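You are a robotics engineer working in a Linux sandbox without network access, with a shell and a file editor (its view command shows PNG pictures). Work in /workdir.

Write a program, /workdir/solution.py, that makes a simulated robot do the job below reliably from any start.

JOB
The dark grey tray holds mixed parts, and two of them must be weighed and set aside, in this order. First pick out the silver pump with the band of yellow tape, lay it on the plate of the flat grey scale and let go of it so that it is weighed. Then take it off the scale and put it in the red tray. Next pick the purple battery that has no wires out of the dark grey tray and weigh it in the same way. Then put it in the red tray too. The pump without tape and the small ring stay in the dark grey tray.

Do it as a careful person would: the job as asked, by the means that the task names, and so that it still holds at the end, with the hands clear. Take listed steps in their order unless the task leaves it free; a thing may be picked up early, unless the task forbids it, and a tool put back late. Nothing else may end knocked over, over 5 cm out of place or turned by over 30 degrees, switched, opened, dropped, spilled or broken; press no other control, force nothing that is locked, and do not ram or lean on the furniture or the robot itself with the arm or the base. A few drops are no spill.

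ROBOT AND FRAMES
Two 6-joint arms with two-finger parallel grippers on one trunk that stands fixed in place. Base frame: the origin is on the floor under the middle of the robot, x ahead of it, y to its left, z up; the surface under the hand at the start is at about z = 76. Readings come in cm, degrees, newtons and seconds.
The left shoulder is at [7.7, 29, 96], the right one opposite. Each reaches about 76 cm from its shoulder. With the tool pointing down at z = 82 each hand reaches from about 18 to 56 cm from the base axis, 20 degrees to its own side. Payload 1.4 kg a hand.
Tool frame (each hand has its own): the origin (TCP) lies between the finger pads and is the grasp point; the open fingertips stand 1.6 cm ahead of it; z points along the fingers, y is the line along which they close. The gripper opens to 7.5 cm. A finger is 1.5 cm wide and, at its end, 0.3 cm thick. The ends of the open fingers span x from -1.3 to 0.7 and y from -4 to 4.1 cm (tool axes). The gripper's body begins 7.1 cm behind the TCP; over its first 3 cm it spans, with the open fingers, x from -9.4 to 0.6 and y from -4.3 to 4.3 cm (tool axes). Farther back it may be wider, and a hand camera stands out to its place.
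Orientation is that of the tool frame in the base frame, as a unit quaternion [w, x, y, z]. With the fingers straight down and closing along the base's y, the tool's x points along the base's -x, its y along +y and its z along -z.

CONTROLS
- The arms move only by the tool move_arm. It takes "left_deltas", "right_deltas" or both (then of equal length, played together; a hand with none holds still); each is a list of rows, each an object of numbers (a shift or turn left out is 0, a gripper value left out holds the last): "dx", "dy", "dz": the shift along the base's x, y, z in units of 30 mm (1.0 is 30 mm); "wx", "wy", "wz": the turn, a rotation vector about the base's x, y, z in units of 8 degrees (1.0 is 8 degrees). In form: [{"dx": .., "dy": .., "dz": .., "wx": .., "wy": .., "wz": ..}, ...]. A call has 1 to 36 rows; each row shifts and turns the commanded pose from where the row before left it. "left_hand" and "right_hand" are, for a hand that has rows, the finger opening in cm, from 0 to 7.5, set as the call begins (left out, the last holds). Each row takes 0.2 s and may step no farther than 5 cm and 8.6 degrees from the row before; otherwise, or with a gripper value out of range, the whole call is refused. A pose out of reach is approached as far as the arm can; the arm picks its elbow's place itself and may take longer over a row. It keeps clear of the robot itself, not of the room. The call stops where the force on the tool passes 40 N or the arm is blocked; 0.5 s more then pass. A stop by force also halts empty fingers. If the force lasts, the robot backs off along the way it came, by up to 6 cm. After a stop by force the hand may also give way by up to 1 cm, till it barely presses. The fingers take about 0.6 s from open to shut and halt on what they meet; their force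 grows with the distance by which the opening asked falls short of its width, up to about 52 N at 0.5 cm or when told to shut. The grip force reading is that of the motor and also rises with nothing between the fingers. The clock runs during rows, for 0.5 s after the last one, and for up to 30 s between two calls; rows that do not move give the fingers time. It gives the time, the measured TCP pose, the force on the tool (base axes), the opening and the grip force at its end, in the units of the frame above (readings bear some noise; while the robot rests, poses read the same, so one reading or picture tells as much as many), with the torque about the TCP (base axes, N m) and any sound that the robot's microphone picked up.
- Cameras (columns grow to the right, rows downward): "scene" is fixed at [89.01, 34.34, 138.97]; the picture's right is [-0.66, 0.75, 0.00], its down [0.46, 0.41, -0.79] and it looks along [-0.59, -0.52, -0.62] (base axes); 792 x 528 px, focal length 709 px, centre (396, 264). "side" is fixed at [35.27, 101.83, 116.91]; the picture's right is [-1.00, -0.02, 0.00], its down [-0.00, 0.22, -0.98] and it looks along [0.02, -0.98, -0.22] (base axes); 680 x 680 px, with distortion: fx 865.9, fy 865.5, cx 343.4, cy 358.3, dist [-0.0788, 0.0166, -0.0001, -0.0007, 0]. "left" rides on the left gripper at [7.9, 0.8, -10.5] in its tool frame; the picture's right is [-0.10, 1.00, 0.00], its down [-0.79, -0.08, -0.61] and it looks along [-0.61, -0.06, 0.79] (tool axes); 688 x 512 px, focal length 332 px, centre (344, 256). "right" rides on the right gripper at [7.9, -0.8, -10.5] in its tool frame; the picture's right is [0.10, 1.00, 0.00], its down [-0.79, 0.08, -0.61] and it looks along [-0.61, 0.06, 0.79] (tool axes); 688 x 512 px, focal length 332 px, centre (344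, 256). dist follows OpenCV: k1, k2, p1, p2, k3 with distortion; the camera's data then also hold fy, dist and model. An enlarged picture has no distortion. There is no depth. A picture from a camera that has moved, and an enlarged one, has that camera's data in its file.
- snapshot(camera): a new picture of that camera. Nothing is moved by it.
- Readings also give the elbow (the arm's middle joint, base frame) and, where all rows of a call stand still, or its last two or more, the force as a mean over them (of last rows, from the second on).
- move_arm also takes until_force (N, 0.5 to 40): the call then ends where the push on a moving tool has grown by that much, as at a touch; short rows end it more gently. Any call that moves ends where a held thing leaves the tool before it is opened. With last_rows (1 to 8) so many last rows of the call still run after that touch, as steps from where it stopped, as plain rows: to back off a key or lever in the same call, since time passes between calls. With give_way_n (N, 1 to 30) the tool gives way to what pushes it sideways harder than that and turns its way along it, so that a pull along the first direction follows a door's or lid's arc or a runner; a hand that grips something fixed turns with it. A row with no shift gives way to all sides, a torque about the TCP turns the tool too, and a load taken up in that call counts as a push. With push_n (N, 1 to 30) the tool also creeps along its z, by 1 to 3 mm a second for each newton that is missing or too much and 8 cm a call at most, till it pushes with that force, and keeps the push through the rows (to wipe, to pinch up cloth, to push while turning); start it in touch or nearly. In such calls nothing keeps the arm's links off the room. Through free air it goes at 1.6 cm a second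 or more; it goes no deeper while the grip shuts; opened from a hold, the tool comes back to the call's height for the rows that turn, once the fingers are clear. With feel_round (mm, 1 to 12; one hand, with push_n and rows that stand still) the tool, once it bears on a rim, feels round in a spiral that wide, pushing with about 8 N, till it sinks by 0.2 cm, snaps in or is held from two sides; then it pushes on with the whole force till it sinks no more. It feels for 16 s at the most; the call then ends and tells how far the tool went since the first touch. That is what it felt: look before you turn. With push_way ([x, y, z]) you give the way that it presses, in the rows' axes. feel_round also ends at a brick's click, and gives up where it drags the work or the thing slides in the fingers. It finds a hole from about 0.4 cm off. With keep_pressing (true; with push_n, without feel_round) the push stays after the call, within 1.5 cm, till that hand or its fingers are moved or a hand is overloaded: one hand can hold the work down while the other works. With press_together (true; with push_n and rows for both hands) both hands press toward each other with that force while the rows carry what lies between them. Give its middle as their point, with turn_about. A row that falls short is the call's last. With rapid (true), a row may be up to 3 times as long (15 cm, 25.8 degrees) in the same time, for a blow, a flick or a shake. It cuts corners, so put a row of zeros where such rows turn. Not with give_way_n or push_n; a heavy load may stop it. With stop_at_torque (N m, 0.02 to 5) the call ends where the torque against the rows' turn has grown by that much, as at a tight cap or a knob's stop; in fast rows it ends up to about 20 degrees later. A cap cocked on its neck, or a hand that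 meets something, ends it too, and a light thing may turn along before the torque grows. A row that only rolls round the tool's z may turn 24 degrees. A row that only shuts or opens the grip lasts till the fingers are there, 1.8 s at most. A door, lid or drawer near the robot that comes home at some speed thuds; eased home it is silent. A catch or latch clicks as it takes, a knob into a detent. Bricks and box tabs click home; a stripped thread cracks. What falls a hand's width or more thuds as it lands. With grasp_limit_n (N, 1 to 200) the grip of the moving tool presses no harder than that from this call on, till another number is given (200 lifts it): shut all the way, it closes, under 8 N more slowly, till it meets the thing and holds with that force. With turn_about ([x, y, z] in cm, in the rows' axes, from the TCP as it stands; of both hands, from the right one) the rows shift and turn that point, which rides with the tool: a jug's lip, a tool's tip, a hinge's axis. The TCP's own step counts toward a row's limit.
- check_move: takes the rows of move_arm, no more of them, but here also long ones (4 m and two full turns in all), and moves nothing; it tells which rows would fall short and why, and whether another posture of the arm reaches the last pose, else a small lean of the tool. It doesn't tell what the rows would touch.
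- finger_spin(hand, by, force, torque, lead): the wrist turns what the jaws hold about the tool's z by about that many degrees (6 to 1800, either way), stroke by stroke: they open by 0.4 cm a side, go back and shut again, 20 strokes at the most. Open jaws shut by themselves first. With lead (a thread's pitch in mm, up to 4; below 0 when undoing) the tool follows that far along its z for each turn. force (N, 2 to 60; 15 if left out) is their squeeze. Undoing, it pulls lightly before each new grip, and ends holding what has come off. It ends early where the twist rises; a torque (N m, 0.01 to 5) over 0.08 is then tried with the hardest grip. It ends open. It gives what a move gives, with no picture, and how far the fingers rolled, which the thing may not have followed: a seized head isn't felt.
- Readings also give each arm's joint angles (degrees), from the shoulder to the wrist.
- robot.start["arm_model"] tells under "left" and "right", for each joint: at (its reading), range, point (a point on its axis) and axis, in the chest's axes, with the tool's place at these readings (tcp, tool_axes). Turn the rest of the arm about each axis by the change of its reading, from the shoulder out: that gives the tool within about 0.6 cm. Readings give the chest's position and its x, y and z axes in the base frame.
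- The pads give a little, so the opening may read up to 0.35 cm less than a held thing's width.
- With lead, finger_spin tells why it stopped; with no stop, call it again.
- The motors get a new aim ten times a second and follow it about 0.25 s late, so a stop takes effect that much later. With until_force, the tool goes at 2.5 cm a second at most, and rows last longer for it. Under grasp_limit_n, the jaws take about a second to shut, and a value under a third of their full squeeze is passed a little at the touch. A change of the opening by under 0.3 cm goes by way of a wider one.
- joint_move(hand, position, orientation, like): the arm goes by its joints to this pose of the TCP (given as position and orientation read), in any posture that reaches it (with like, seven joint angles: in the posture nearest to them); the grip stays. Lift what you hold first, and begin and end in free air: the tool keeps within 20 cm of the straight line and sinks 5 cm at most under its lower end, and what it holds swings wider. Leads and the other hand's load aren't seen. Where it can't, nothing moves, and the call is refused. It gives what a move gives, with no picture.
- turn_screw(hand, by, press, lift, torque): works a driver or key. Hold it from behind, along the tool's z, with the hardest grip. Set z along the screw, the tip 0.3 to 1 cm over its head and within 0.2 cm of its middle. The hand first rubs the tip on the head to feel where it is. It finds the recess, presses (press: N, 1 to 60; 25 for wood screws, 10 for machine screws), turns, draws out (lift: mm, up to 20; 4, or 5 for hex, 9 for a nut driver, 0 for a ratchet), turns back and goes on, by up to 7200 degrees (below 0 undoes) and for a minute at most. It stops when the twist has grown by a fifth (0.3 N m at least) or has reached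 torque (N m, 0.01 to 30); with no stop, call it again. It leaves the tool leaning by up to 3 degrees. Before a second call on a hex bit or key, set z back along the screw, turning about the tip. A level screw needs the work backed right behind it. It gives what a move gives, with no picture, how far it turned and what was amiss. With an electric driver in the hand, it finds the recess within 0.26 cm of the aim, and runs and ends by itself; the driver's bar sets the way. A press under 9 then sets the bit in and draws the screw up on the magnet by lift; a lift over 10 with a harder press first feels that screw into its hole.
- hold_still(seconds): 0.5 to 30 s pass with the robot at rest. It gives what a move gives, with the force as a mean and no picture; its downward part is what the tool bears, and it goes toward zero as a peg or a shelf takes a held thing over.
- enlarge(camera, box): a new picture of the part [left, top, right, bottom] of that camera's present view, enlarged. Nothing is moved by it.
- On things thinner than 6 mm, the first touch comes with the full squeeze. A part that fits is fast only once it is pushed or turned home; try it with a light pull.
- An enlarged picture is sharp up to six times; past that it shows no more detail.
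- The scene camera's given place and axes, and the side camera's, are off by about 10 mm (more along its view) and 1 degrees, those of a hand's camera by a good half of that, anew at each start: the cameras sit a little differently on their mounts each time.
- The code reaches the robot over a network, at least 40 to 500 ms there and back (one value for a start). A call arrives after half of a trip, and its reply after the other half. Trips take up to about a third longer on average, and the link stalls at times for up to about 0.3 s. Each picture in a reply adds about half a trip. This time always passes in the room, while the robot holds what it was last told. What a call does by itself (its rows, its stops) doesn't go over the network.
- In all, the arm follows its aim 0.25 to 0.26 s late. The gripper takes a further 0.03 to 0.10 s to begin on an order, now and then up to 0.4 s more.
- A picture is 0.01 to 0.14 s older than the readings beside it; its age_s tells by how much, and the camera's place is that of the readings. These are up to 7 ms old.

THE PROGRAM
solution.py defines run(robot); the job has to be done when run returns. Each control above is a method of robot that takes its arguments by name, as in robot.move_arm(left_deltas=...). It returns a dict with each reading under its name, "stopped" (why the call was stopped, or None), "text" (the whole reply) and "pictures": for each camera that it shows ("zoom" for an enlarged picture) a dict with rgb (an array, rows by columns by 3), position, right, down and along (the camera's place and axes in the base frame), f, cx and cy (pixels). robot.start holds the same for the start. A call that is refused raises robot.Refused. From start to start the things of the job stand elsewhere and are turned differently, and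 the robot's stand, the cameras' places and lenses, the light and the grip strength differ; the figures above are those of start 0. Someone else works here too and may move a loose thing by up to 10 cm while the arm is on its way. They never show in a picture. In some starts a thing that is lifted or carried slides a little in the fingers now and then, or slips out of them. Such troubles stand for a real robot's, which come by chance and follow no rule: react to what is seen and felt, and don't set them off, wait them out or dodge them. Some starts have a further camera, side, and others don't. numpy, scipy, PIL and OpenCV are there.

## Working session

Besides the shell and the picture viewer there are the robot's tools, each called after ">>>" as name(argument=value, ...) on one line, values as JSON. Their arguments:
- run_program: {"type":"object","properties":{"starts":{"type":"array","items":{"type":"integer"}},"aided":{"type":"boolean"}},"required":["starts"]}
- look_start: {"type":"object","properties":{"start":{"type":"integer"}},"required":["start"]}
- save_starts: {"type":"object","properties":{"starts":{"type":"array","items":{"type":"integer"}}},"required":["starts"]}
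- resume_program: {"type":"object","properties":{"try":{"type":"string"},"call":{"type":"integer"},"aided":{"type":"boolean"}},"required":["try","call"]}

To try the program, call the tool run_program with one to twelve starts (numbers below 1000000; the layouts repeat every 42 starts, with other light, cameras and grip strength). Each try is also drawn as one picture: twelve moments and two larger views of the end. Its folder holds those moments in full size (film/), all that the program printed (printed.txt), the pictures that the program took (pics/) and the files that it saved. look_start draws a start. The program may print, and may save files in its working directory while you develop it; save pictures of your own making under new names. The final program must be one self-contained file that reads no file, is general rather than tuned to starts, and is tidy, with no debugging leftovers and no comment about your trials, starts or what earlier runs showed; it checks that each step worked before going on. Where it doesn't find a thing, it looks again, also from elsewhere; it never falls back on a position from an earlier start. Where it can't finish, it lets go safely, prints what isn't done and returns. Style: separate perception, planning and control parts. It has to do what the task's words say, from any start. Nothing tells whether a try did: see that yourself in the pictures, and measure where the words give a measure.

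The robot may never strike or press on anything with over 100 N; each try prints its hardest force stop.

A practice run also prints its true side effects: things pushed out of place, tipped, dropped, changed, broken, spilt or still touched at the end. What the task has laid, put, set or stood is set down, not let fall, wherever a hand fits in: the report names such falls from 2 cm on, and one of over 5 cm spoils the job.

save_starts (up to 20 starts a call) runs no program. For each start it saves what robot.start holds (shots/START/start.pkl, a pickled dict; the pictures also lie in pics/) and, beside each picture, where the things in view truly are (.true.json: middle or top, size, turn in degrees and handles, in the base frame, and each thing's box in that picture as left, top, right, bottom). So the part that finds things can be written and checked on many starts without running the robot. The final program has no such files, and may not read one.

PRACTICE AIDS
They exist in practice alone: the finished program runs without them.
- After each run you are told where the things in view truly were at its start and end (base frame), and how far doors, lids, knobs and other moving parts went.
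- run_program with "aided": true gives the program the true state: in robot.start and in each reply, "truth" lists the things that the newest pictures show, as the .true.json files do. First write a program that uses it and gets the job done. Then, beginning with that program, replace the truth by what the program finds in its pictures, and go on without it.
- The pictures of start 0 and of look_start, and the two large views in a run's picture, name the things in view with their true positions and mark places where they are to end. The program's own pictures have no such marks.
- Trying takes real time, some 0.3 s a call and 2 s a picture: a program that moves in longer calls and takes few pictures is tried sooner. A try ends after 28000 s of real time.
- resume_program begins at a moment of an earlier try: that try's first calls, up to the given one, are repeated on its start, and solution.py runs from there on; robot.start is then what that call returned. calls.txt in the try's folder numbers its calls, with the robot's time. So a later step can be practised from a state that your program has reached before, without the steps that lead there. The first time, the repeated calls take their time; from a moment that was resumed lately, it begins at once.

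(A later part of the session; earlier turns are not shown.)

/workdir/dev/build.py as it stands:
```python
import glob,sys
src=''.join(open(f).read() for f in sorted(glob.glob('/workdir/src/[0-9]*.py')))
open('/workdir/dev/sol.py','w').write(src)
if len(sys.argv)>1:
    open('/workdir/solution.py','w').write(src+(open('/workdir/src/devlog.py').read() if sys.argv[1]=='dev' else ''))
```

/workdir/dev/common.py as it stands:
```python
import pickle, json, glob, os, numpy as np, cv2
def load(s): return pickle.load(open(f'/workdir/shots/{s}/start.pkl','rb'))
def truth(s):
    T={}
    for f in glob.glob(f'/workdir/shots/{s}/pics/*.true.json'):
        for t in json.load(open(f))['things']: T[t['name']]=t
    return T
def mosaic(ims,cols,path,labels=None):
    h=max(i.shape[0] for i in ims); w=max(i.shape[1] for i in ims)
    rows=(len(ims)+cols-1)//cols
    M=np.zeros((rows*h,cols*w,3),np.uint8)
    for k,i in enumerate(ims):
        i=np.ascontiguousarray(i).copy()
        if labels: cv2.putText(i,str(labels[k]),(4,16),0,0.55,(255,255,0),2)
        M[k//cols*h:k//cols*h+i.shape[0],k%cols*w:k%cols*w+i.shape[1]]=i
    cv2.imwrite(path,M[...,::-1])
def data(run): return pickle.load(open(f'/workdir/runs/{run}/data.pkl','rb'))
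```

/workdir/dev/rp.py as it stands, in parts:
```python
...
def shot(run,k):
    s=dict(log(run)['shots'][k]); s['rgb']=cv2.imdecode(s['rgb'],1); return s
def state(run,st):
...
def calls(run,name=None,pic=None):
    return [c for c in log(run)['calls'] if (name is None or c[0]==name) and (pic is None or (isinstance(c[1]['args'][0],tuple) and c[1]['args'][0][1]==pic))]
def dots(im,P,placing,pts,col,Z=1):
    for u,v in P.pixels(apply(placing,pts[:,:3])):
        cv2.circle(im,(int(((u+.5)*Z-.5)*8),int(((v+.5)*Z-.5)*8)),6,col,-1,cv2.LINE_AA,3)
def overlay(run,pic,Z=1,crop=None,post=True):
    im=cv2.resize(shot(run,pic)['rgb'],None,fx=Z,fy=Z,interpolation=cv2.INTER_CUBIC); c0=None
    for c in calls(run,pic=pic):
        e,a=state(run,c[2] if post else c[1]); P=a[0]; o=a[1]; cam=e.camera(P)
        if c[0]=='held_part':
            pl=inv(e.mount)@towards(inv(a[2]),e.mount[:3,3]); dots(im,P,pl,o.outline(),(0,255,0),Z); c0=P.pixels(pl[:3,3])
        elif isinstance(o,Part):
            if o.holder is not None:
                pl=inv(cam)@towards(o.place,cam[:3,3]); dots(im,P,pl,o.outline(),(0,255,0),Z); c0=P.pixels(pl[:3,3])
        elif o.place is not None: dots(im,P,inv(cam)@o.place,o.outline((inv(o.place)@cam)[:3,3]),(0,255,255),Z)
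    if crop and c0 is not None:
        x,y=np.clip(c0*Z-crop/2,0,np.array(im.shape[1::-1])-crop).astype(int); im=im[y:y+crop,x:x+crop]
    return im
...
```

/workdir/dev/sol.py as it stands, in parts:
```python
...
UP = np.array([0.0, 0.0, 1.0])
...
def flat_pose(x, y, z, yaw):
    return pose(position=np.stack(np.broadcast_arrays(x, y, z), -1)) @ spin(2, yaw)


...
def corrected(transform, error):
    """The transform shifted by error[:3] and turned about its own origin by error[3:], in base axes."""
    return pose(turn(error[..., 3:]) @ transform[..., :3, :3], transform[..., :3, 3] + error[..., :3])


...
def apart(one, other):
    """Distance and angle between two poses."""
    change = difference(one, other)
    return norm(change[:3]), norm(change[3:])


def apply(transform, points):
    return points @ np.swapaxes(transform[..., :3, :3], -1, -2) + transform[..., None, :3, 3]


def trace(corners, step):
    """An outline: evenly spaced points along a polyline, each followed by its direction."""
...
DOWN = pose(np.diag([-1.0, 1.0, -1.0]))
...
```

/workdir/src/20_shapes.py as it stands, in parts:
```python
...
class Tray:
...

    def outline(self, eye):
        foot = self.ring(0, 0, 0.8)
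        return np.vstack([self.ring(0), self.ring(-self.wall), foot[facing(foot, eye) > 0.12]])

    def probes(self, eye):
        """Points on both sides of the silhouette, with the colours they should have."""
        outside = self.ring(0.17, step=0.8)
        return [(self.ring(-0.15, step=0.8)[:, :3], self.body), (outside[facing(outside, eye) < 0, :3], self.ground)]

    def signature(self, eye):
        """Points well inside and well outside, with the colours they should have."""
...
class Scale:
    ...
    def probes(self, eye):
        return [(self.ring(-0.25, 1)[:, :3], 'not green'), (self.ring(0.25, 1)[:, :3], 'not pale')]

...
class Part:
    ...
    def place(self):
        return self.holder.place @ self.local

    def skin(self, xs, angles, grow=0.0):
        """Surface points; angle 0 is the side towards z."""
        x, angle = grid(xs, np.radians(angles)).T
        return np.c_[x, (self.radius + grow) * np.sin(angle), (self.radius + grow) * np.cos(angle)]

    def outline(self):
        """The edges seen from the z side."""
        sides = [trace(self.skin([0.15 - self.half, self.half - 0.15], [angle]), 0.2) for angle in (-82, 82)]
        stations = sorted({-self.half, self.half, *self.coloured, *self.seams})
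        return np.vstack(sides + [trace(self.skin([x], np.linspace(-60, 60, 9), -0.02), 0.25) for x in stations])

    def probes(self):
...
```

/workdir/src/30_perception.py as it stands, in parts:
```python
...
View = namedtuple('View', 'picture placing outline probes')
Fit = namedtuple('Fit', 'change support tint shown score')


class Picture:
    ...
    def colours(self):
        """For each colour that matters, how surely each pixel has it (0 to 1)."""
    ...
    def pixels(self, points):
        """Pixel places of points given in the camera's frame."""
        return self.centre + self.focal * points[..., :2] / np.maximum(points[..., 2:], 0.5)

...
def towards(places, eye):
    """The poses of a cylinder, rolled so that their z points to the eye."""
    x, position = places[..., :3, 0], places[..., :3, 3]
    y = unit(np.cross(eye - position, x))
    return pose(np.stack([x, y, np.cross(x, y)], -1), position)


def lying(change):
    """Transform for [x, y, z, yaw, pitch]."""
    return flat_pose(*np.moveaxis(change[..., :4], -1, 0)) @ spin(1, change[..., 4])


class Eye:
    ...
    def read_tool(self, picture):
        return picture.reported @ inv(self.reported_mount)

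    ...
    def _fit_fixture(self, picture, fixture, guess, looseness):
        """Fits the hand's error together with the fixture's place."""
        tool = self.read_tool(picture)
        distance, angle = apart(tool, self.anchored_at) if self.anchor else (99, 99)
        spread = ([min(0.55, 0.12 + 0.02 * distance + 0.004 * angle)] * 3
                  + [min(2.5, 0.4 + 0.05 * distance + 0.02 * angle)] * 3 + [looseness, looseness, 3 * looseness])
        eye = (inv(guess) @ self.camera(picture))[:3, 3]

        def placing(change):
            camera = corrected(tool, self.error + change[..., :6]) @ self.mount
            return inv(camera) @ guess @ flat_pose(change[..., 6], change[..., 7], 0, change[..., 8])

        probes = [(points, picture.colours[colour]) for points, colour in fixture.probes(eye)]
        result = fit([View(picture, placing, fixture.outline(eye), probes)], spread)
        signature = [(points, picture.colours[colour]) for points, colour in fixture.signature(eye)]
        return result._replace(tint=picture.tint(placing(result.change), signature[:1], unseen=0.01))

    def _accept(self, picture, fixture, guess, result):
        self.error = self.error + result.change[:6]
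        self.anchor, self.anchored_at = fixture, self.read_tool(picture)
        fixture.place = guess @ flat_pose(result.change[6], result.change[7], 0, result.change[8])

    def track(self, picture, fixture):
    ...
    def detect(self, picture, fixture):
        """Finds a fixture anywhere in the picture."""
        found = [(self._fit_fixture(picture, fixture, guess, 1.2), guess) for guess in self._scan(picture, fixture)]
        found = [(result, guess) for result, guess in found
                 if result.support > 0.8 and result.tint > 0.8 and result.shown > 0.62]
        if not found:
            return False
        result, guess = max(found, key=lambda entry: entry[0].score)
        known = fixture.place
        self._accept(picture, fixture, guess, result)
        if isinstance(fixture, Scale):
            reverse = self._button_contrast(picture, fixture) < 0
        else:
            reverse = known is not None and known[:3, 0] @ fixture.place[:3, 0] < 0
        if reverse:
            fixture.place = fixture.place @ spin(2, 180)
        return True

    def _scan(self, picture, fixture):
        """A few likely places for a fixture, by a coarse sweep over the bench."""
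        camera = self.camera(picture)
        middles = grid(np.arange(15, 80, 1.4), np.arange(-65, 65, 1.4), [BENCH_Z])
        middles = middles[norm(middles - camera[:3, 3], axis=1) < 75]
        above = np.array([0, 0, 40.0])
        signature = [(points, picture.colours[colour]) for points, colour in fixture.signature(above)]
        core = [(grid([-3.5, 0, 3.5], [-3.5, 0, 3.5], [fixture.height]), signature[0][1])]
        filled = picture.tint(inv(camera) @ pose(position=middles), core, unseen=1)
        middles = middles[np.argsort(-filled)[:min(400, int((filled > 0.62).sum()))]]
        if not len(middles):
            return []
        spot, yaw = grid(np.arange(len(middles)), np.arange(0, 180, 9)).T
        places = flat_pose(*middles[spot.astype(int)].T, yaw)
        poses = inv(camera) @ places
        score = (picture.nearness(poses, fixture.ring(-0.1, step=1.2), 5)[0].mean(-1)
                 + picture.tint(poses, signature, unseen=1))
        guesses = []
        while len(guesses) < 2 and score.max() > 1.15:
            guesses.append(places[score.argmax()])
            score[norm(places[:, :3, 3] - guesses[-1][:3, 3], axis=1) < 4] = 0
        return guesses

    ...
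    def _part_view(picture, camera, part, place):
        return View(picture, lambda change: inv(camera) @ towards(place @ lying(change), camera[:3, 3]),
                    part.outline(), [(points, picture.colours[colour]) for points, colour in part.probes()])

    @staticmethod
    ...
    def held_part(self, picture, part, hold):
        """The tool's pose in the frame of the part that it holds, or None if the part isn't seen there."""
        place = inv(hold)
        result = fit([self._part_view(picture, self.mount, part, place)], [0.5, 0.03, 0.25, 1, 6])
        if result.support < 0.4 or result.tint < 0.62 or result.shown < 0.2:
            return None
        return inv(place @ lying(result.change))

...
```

View /tmp/a.png

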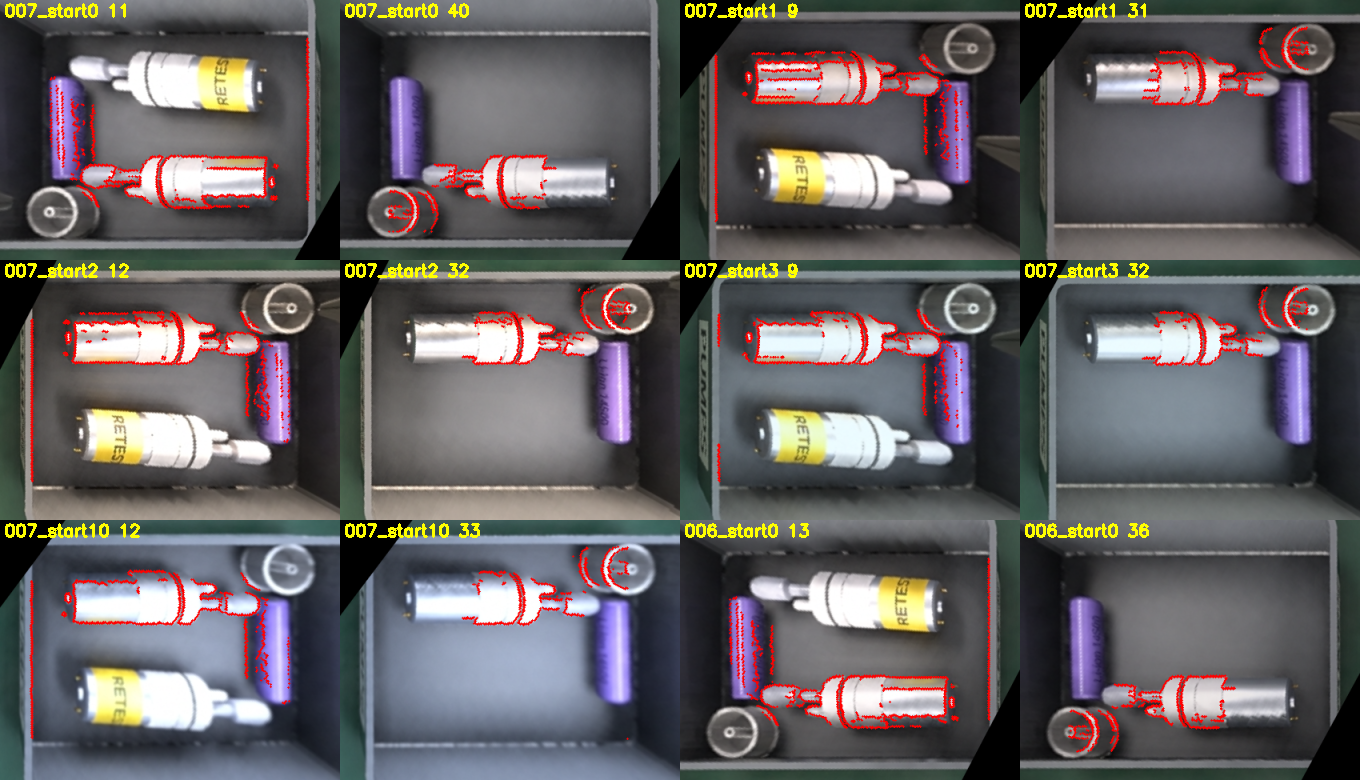

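```bash
cd /workdir/dev; grep -E "detect|look_at" ../runs/007_start7/log.txt | cut -c1-200 | head -50; python3 rp.py 007_start7 0 1 3 5 6 7 8 9 10 11 12 13 cols=4 scale=0.55
```

```text
   6.5 > look_at (47, -24) 33
   9.9   detect pic6 dark grey tray False 53/66/34 62/52/100 1.1s
   9.9   detect pic6 scale False  0.0s
   9.9   detect pic6 red tray True 97/83/75 97/80/73 (41.86 2.39 76.00 y90.7 p0.0) TRUE (41.60 2.20 76.00 y-88.0 p0.0) err [-0.06 -0.04  0.09  0.37 -0.32  0.14] 1.1s
   9.9 > look_at (47, 6) 33
  14.7   detect pic7 dark grey tray False 73/57/100 78/58/75 1.4s
  14.7   detect pic7 scale True 100/91/80 75/57/100 (44.61 29.94 76.00 y44.8 p0.0) TRUE (44.50 30.40 76.00 y45.0 p0.0) err [-0.1   0.02 -0.19 -0.55 -1.5   0.73] 1.0s
  14.7 > look_at (34, 32) 33
  22.6   detect pic8 dark grey tray False 78/80/68 50/82/93 1.3s
  22.6 > look_at (33, -32) 33
  27.4   detect pic9 dark grey tray False  0.1s
  27.4 > look_at (56, -30) 33
  29.9   detect pic10 dark grey tray False  0.1s
  29.9 > look_at (46, 28) 33
  34.7   detect pic11 dark grey tray False 45/80/100 32/61/67 0.9s
  34.7 > look_at (34, 0) 33
  38.5   detect pic12 dark grey tray False 63/45/57 49/50/59 1.0s
  38.5 > look_at (58, -4) 33
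  42.0   detect pic13 dark grey tray False 39/49/81 56/45/67 1.0s
  42.0 > look_at (46, -42) 33
  48.9   detect pic14 dark grey tray False 61/37/51 0.5s
  48.9 > look_at [41.86  2.39 76.  ] 24.0 0
  53.2   detect pic15 red tray True 97/76/92 97/75/93 (41.50 2.04 76.00 y91.5 p0.0) TRUE (41.60 2.20 76.00 y-88.0 p0.0) err [-0.09  0.03 -0.21 -0.16 -1.21  0.64] 1.1s
  53.2 > look_at [44.61 29.94 76.  ] 30.0 0
  60.6   detect pic16 scale True 100/98/87 100/98/87 (44.19 30.39 76.00 y44.3 p0.0) TRUE (44.50 30.40 76.00 y45.0 p0.0) err [-0.25 -0.04  0.19 -1.42 -2.13  0.26] 1.0s
  60.6 > look_at (47, -24) 33
  66.1   detect pic17 dark grey tray False  0.1s
  66.1 > look_at (47, 6) 33
  68.9   detect pic18 dark grey tray False 71/58/100 43/72/88 1.1s
  68.9 > look_at (34, 32) 33
  75.6   detect pic19 dark grey tray False 80/81/71 45/83/95 1.3s
  75.6 > look_at (33, -32) 33
  80.2   detect pic20 dark grey tray False  0.1s
  80.2 > look_at (56, -30) 33
  82.8   detect pic21 dark grey tray False  0.1s
  82.8 > look_at (46, 28) 33
  87.6   detect pic22 dark grey tray False 41/53/70 32/82/100 1.2s
  87.6 > look_at (34, 0) 33
  91.6   detect pic23 dark grey tray False  0.2s
  91.6 > look_at (58, -4) 33
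  94.3   detect pic24 dark grey tray False 24/46/97 0.5s
  94.3 > look_at (46, -42) 33
 100.7   detect pic25 dark grey tray False 58/39/50 0.7s
```

View /tmp/a.png

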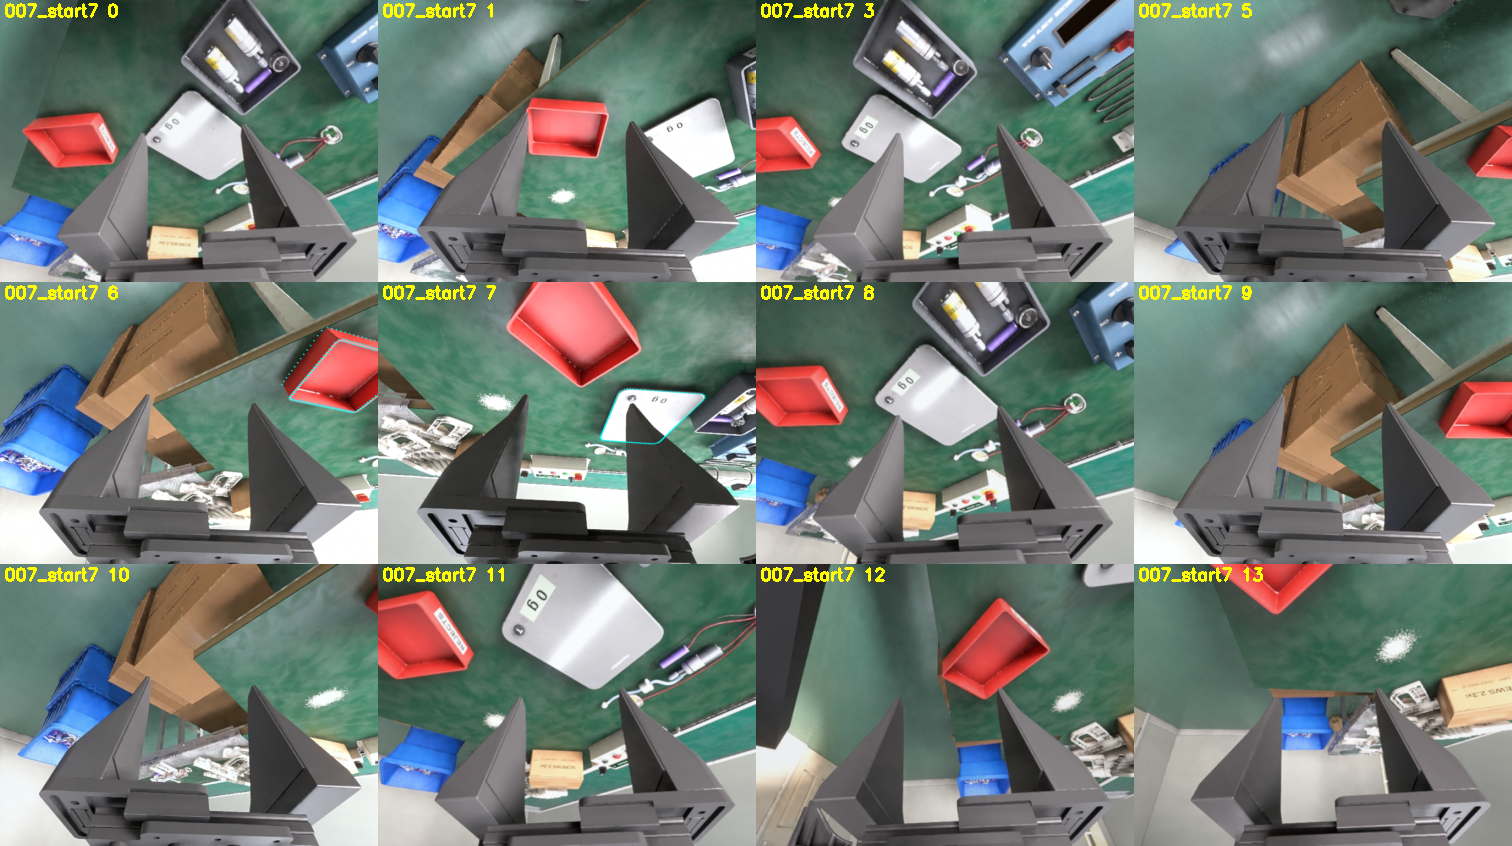

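```bash
cd /workdir/dev; ls ../shots | tr '\n' ' '; grep -h held_part ../runs/007_start{0,2,3,10}/log.txt | cut -c1-120 | awk '{print $3,$4,$5,$6,$7,$8,$9}' | paste - - - ; python3 rp.py 007_start1 14 24 35 44 49 34 Z=3 crop=450
```

```text
0 1 10 11 12 13 14 15 16 17 18 19 2 20 21 22 23 24 25 26 27 28 29 3 4 5 6 7 8 9 pic16 91/97/45 (-0.40 0.00 0.02 y-0.3 p-3.9)	pic17 81/97/56 (-0.35 0.01 -0.29 y-0.4 p1.8)	pic20 79/98/57 (-0.01 -0.00 0.01 y-0.3 p-0.1)
pic27 84/100/56 (-0.60 0.00 -0.02 y0.3 p-0.8)	pic33 82/75/45 (0.03 0.01 0.10 y0.3 p-1.5)	pic34 60/55/45 None    
pic38 61/55/46 None    	pic45 79/83/52 (0.58 0.01 -0.22 y0.3 p2.9)	pic46 73/86/88 (0.48 -0.00 -0.40 y-0.4 p16.3)
pic49 72/86/89 (-0.11 -0.00 -0.06 y-0.3 p0.5)	pic57 95/89/39 (-0.42 0.01 -0.29 y-0.4 p0.5)	pic58 83/83/41 (-0.06 -0.01 0.02 y0.2 p0.2)
pic62 95/82/39 (0.02 0.00 0.03 y-0.1 p-0.9)	pic16 88/93/50 (-0.28 0.01 0.13 y-0.2 p-1.0)	pic17 96/95/50 (-0.02 0.01 0.01 y-0.1 p-0.3)
pic20 90/96/50 (-0.05 0.00 0.03 y-0.1 p-0.2)	pic25 90/95/50 (-0.30 0.01 0.08 y-0.4 p-0.9)	pic26 92/100/50 (0.01 0.01 -0.00 y0.0 p0.0)
pic30 94/100/50 (-0.06 0.00 0.04 y0.0 p-0.2)	pic38 80/97/34 (0.07 -0.01 -0.03 y-0.3 p-1.0)	pic39 85/81/34 (-0.02 -0.00 -0.02 y-0.1 p0.1)
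pic42 85/77/34 (-0.03 -0.00 -0.02 y0.0 p-0.2)	pic50 90/76/38 (0.25 -0.01 -0.14 y-0.4 p-0.2)	pic51 90/92/38 (-0.07 -0.01 -0.04 y-0.2 p-0.5)
pic55 100/88/36 (-0.02 0.00 -0.01 y0.0 p-0.2)	pic13 67/87/43 (-0.28 0.00 0.10 y0.0 p-0.3)	pic14 72/94/43 (-0.01 0.01 0.00 y-0.1 p-0.1)
pic17 79/91/43 (-0.07 0.00 -0.02 y0.2 p-3.4)	pic25 87/99/54 (-0.69 0.02 0.10 y-0.3 p-2.1)	pic26 78/95/54 (-0.07 -0.01 0.05 y0.0 p-0.1)
pic30 75/95/54 (-0.03 -0.01 0.02 y0.0 p-0.0)	pic41 100/77/43 (0.24 0.00 -0.13 y0.2 p0.6)	pic42 90/72/52 (0.17 0.01 -0.20 y-0.0 p5.4)
pic45 58/83/77 (0.39 -0.01 -0.29 y0.1 p9.6)	pic50 0/0/0 None    	pic51 0/0/0 None    
pic55 0/0/0 None    	pic17 94/94/61 (-0.87 -0.02 -0.38 y0.7 p-1.5)	pic18 88/93/63 (0.13 0.01 -0.19 y0.0 p-3.9)
pic21 89/93/62 (0.06 0.00 -0.03 y0.1 p0.0)	pic26 88/99/51 (-0.37 0.01 0.10 y-0.3 p-0.9)	pic27 90/100/51 (-0.03 0.00 0.01 y0.3 p-0.2)
pic31 86/99/50 (-0.01 -0.00 0.02 y0.3 p0.0)	pic41 80/87/32 (-0.41 0.01 -0.07 y-0.2 p0.3)	pic42 90/94/32 (0.02 0.01 -0.02 y-0.2 p0.1)
pic45 90/94/32 (0.03 0.01 -0.02 y-0.0 p0.1)	pic52 90/94/32 (0.08 0.01 -0.03 y-0.2 p-0.0)	pic53 90/100/32 (-0.02 -0.00 0.05 y-0.0 p1.1)
pic57 85/100/32 (-0.02 -0.00 0.03 y0.0 p0.2)		
```

View /tmp/a.png

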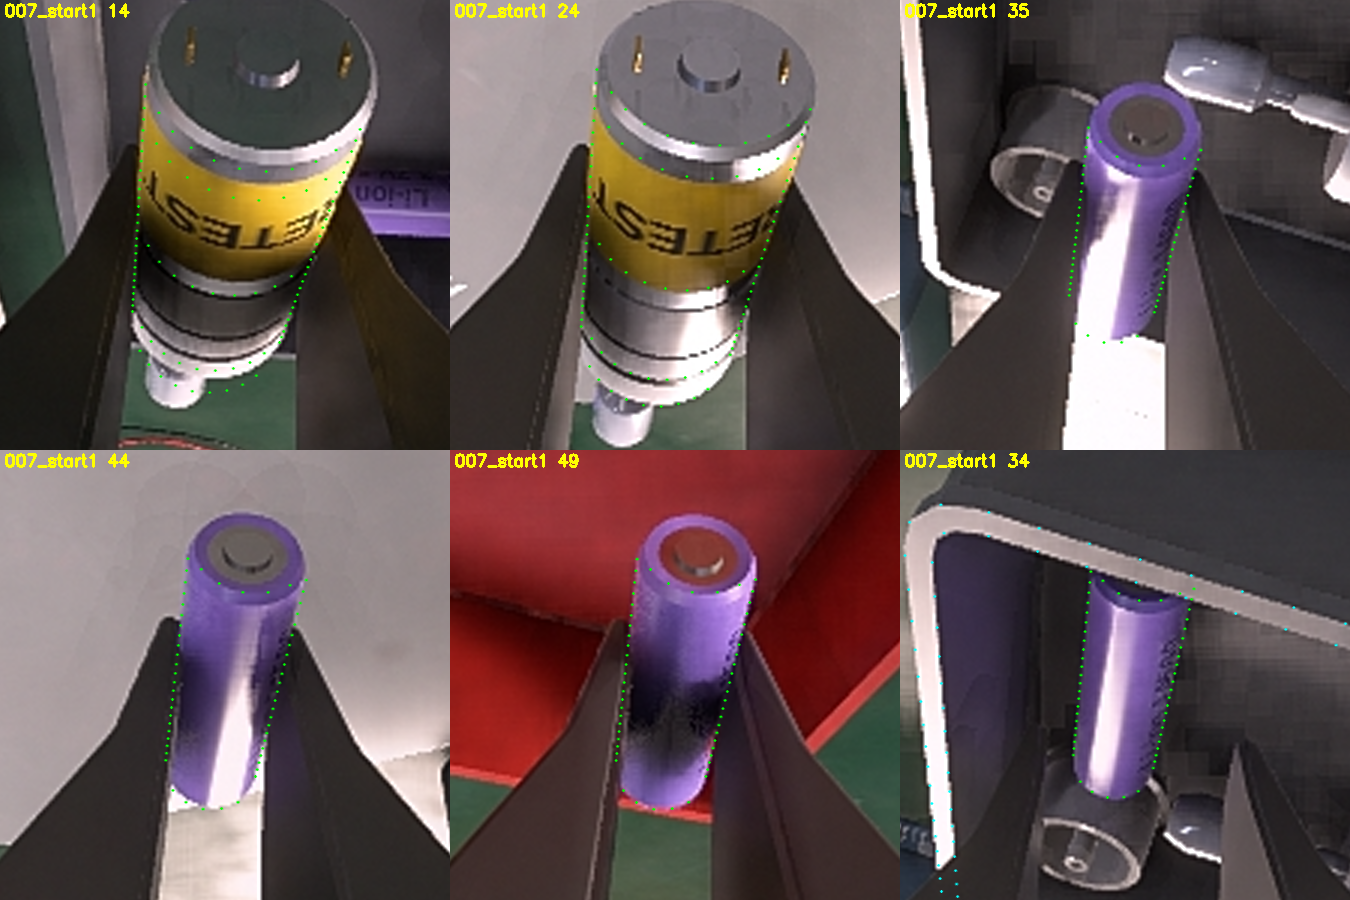

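```bash
cd /workdir; cp -r src src_v1; python3 - <<'EOF'
import re
def sub(path, old, new):
    s=open(path).read(); assert s.count(old)==1,(path,old,s.count(old)); open(path,'w').write(s.replace(old,new))
S='src/20_shapes.py'; P='src/30_perception.py'
sub(S,'''    def outline(self):
        """The edges seen from the z side."""
        sides = [trace(self.skin([0.15 - self.half, self.half - 0.15], [angle]), 0.2) for angle in (-82, 82)]
        stations = sorted({-self.half, self.half, *self.coloured, *self.seams})
        return np.vstack(sides + [trace(self.skin([x], np.linspace(-60, 60, 9), -0.02), 0.25) for x in stations])
''','''    def outline(self, eye):
        """The edges that an eye on the z side sees."""
        edges = [trace(self.skin([0.15 - self.half, self.half - 0.15], [angle]), 0.2) for angle in (-82, 82)]
        for x in sorted({-self.half, self.half, *self.coloured, *self.seams}):
            edges.append(trace(self.skin([x], np.linspace(-60, 60, 9), -0.02), 0.25))
        for end in (-1,) if self.nozzle else (-1, 1):
            if end * eye[0] - self.half > 0.3 * eye[2]:
                edges.append(trace(self.skin([end * self.half], np.linspace(100, 260, 13), -0.07), 0.2))
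        return np.vstack(edges)
''')
sub(P,'''        """Fits the hand's error together with the fixture's place."""
        tool = self.read_tool(picture)
        distance, angle = apart(tool, self.anchored_at) if self.anchor else (99, 99)
        spread = ([min(0.55, 0.12 + 0.02 * distance + 0.004 * angle)] * 3
                  + [min(2.5, 0.4 + 0.05 * distance + 0.02 * angle)] * 3 + [looseness, looseness, 3 * looseness])
        eye = (inv(guess) @ self.camera(picture))[:3, 3]

        def placing(change):
            camera = corrected(tool, self.error + change[..., :6]) @ self.mount
            return inv(camera) @ guess @ flat_pose(change[..., 6], change[..., 7], 0, change[..., 8])
''','''        """Fits the hand's error in height and tilt together with the fixture's place and heading."""
        tool = self.read_tool(picture)
        distance, angle = apart(tool, self.anchored_at) if self.anchor else (99, 99)
        sag, tilt = min(0.55, 0.12 + 0.02 * distance + 0.004 * angle), min(2.5, 0.4 + 0.05 * distance + 0.02 * angle)
        spread = np.hypot([sag, sag, sag, tilt, tilt, tilt], np.array([1, 1, 0, 0, 0, 3]) * looseness)
        eye = (inv(guess) @ self.camera(picture))[:3, 3]

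        def placing(change):
            camera = corrected(tool, self.error + change * HAND_SHARE) @ self.mount
            return inv(camera) @ corrected(guess, change * (1 - HAND_SHARE))
''')
sub(P,'''        self.error = self.error + result.change[:6]
        self.anchor, self.anchored_at = fixture, self.read_tool(picture)
        fixture.place = guess @ flat_pose(result.change[6], result.change[7], 0, result.change[8])
''','''        self.error = self.error + result.change * HAND_SHARE
        self.anchor, self.anchored_at = fixture, self.read_tool(picture)
        fixture.place = corrected(guess, result.change * (1 - HAND_SHARE))
''')
sub(P,'''Fit = namedtuple('Fit', 'change support tint shown score')
''','''Fit = namedtuple('Fit', 'change support tint shown score')
HAND_SHARE = np.array([0, 0, 1, 1, 1, 0])
''')
sub(P,"result.support > 0.8 and result.tint > 0.8 and result.shown > 0.62","result.support > 0.8 and result.tint > 0.62 and result.shown > 0.62")
sub(P,"[:min(400, int((filled > 0.62).sum()))]]","[:min(2000, int((filled > 0.62).sum()))]]")
sub(P,"len(guesses) < 2 and","len(guesses) < 3 and")
sub(P,'''        return View(picture, lambda change: inv(camera) @ towards(place @ lying(change), camera[:3, 3]),
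                    part.outline(), [(points, picture.colours[colour]) for points, colour in part.probes()])
''','''        eye = camera[:3, 3]
        outline = part.outline(apply(inv(towards(place, eye)), eye[None])[0] if place.ndim == 2 else UP)
        return View(picture, lambda change: inv(camera) @ towards(place @ lying(change), eye), outline,
                    [(points, picture.colours[colour]) for points, colour in part.probes()])
''')
sub('dev/rp.py',"dots(im,P,pl,o.outline(),(0,255,0),Z); c0=P.pixels(pl[:3,3])\n        elif","dots(im,P,pl,o.outline(inv(pl)[:3,3]),(0,255,0),Z); c0=P.pixels(pl[:3,3])\n        elif")
sub('dev/rp.py',"o.outline(),","o.outline(inv(pl)[:3,3]),")
EOF
cd dev; python3 build.py
cat > t6.py <<'EOF'
"""held_part replay, unmasked"""
from rp import *
import sys
log_=[]
_f=sol.fit
def f(*a,**k):
    r=_f(*a,**k); log_.append(r); return r
sol.fit=f
ims=[];lab=[]
def p(T): return '(%.2f %.2f y%.1f p%.1f)'%(T[0,3],T[2,3],np.degrees(np.arctan2(T[1,0],T[0,0])),np.degrees(np.arcsin(T[2,0])))
for run in sys.argv[1:]:
    out=run
    for c in calls(run,'held_part'):
        e,(P,part,hold)=state(run,c[1]); P.hidden[:]=False; log_.clear()
        h=e.held_part(P,part,hold); r=log_[-1]
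        out+='\n  %d %s %.0f/%.0f/%.0f %s'%(P.k,part.name[:4],100*r.support,100*r.tint,100*r.shown,None if h is None else p(hold@inv(h))+' abs '+p(inv(DOWN)@inv(h)))
        h=inv(inv(hold)@lying(r.change))
        Z=2; im=cv2.resize(shot(run,P.k)['rgb'],None,fx=Z,fy=Z,interpolation=cv2.INTER_CUBIC)
        pl=inv(e.mount)@towards(inv(h),e.mount[:3,3]); dots(im,P,pl,part.outline(inv(pl)[:3,3]),(0,255,0),Z); c0=P.pixels(pl[:3,3])
        x,y=(c0*Z-[100,190]).astype(int); ims.append(im[max(y,0):y+330,x:x+200]); lab.append(run[9:]+':%d'%P.k)
    print(out)
mosaic(ims,9,'/tmp/a.png',lab)
EOF
python3 t6.py 007_start0 007_start3 007_start1
```

```text
007_start0
  16 tape 72/96/100 (-0.41 0.04 y-0.4 p-4.0) abs (-0.35 -0.49 y-0.4 p-29.0)
  17 tape 77/99/100 (0.00 -0.35 y-0.3 p0.9) abs (-0.52 -0.82 y-0.7 p-28.1)
  20 tape 72/98/100 (0.25 -0.02 y-0.3 p-1.1) abs (-0.59 -0.73 y-1.1 p-28.2)
  27 tape 79/99/100 (-0.24 -0.16 y-0.2 p1.7) abs (-0.28 -0.61 y-0.2 p-13.3)
  33 tape 67/69/100 (0.58 -0.07 y-0.3 p-1.2) abs (1.33 -1.83 y-0.3 p-31.2)
  34 tape 66/56/100 None
  38 tape 78/54/100 None
  45 bare 86/87/100 (0.38 -0.21 y0.1 p6.2) abs (-0.88 -1.09 y-179.9 p31.2)
  46 bare 69/69/100 (-0.41 0.04 y-0.1 p-1.3) abs (-0.69 -1.17 y-179.7 p26.6)
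  49 bare 69/82/100 (-0.56 0.21 y-0.3 p-1.8) abs (-1.14 -1.38 y179.5 p42.4)
  57 bare 74/82/100 (-0.18 -0.32 y-0.0 p-1.0) abs (-0.30 -1.39 y-0.0 p-26.0)
  58 bare 86/81/100 (0.09 0.05 y0.1 p-2.3) abs (-0.39 -1.26 y-0.3 p-26.8)
  62 bare 85/82/100 (0.14 0.04 y-0.1 p-2.7) abs (-0.40 -1.24 y-0.2 p-27.0)
007_start3
  13 tape 72/81/100 (-0.21 0.03 y0.2 p-3.7) abs (0.27 -0.79 y0.2 p-28.7)
  14 tape 84/91/100 (0.13 -0.08 y0.5 p-3.1) abs (0.32 -0.83 y0.6 p-28.4)
  17 tape 85/90/100 (0.08 -0.07 y0.7 p-3.2) abs (0.27 -0.79 y0.7 p-28.6)
  25 tape 74/97/100 (-0.46 0.01 y0.1 p-3.3) abs (-0.44 -0.39 y0.1 p-18.3)
  26 tape 72/95/100 (0.22 -0.02 y0.0 p1.6) abs (-0.44 -0.32 y-0.2 p-15.5)
  30 tape 71/96/100 (0.29 -0.12 y0.2 p0.7) abs (-0.45 -0.37 y-0.1 p-16.6)
  41 bare 88/86/100 (0.31 -0.19 y-0.1 p5.7) abs (-0.80 -1.17 y179.8 p35.7)
  42 bare 66/74/100 (-0.29 0.02 y-0.2 p-4.1) abs (-0.44 -1.27 y180.0 p26.5)
  45 bare 83/71/100 (-0.41 0.15 y-0.3 p-5.2) abs (-0.54 -1.35 y179.8 p30.8)
  50 bare 66/72/100 (0.07 0.26 y0.3 p9.7) abs (0.63 -1.19 y0.3 p-15.3)
  51 bare 54/72/100 (-0.05 -0.02 y-0.1 p-1.5) abs (0.40 -1.39 y-0.1 p-26.5)
  55 bare 52/73/100 (-0.02 -0.04 y-0.2 p-1.3) abs (0.42 -1.42 y-0.2 p-26.3)
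007_start1
  14 tape 80/95/100 (-0.60 0.04 y0.5 p-4.9) abs (-0.53 -0.26 y0.6 p-29.9)
  15 tape 83/90/100 (0.18 -0.05 y0.3 p-1.2) abs (-0.41 -0.29 y0.5 p-27.5)
  18 tape 76/92/100 (0.10 -0.10 y0.4 p-2.9) abs (-0.45 -0.36 y0.4 p-29.2)
  24 tape 79/92/100 (0.03 0.04 y0.3 p-1.9) abs (0.04 -0.51 y0.4 p-21.9)
  25 tape 78/97/100 (-0.05 0.04 y0.4 p-0.3) abs (-0.05 -0.44 y0.4 p-20.9)
  29 tape 84/95/100 (0.18 -0.08 y-0.2 p0.3) abs (0.07 -0.57 y0.1 p-20.4)
  35 bare 65/86/100 (0.16 -0.10 y-0.1 p-0.0) abs (0.55 -1.73 y-0.1 p-25.0)
  36 bare 57/77/100 (0.23 -0.13 y-0.1 p-0.4) abs (0.60 -1.79 y-0.1 p-25.4)
  39 bare 57/77/100 (0.20 -0.12 y-0.1 p-0.7) abs (0.59 -1.76 y-0.1 p-25.7)
  44 bare 69/81/100 (0.20 -0.15 y0.5 p-0.5) abs (0.14 -1.26 y0.5 p-20.5)
  45 bare 83/85/100 (0.08 0.04 y0.0 p-1.6) abs (0.05 -1.11 y-0.0 p-20.7)
  49 bare 83/82/100 (0.04 0.02 y0.0 p-0.9) abs (0.03 -1.06 y0.3 p-21.0)Traceback (most recent call last):
  File "<stdin>", line 62, in <module>
  File "<stdin>", line 3, in sub
AssertionError: ('dev/rp.py', 'dots(im,P,pl,o.outline(),(0,255,0),Z); c0=P.pixels(pl[:3,3])\n        elif', 2)
```

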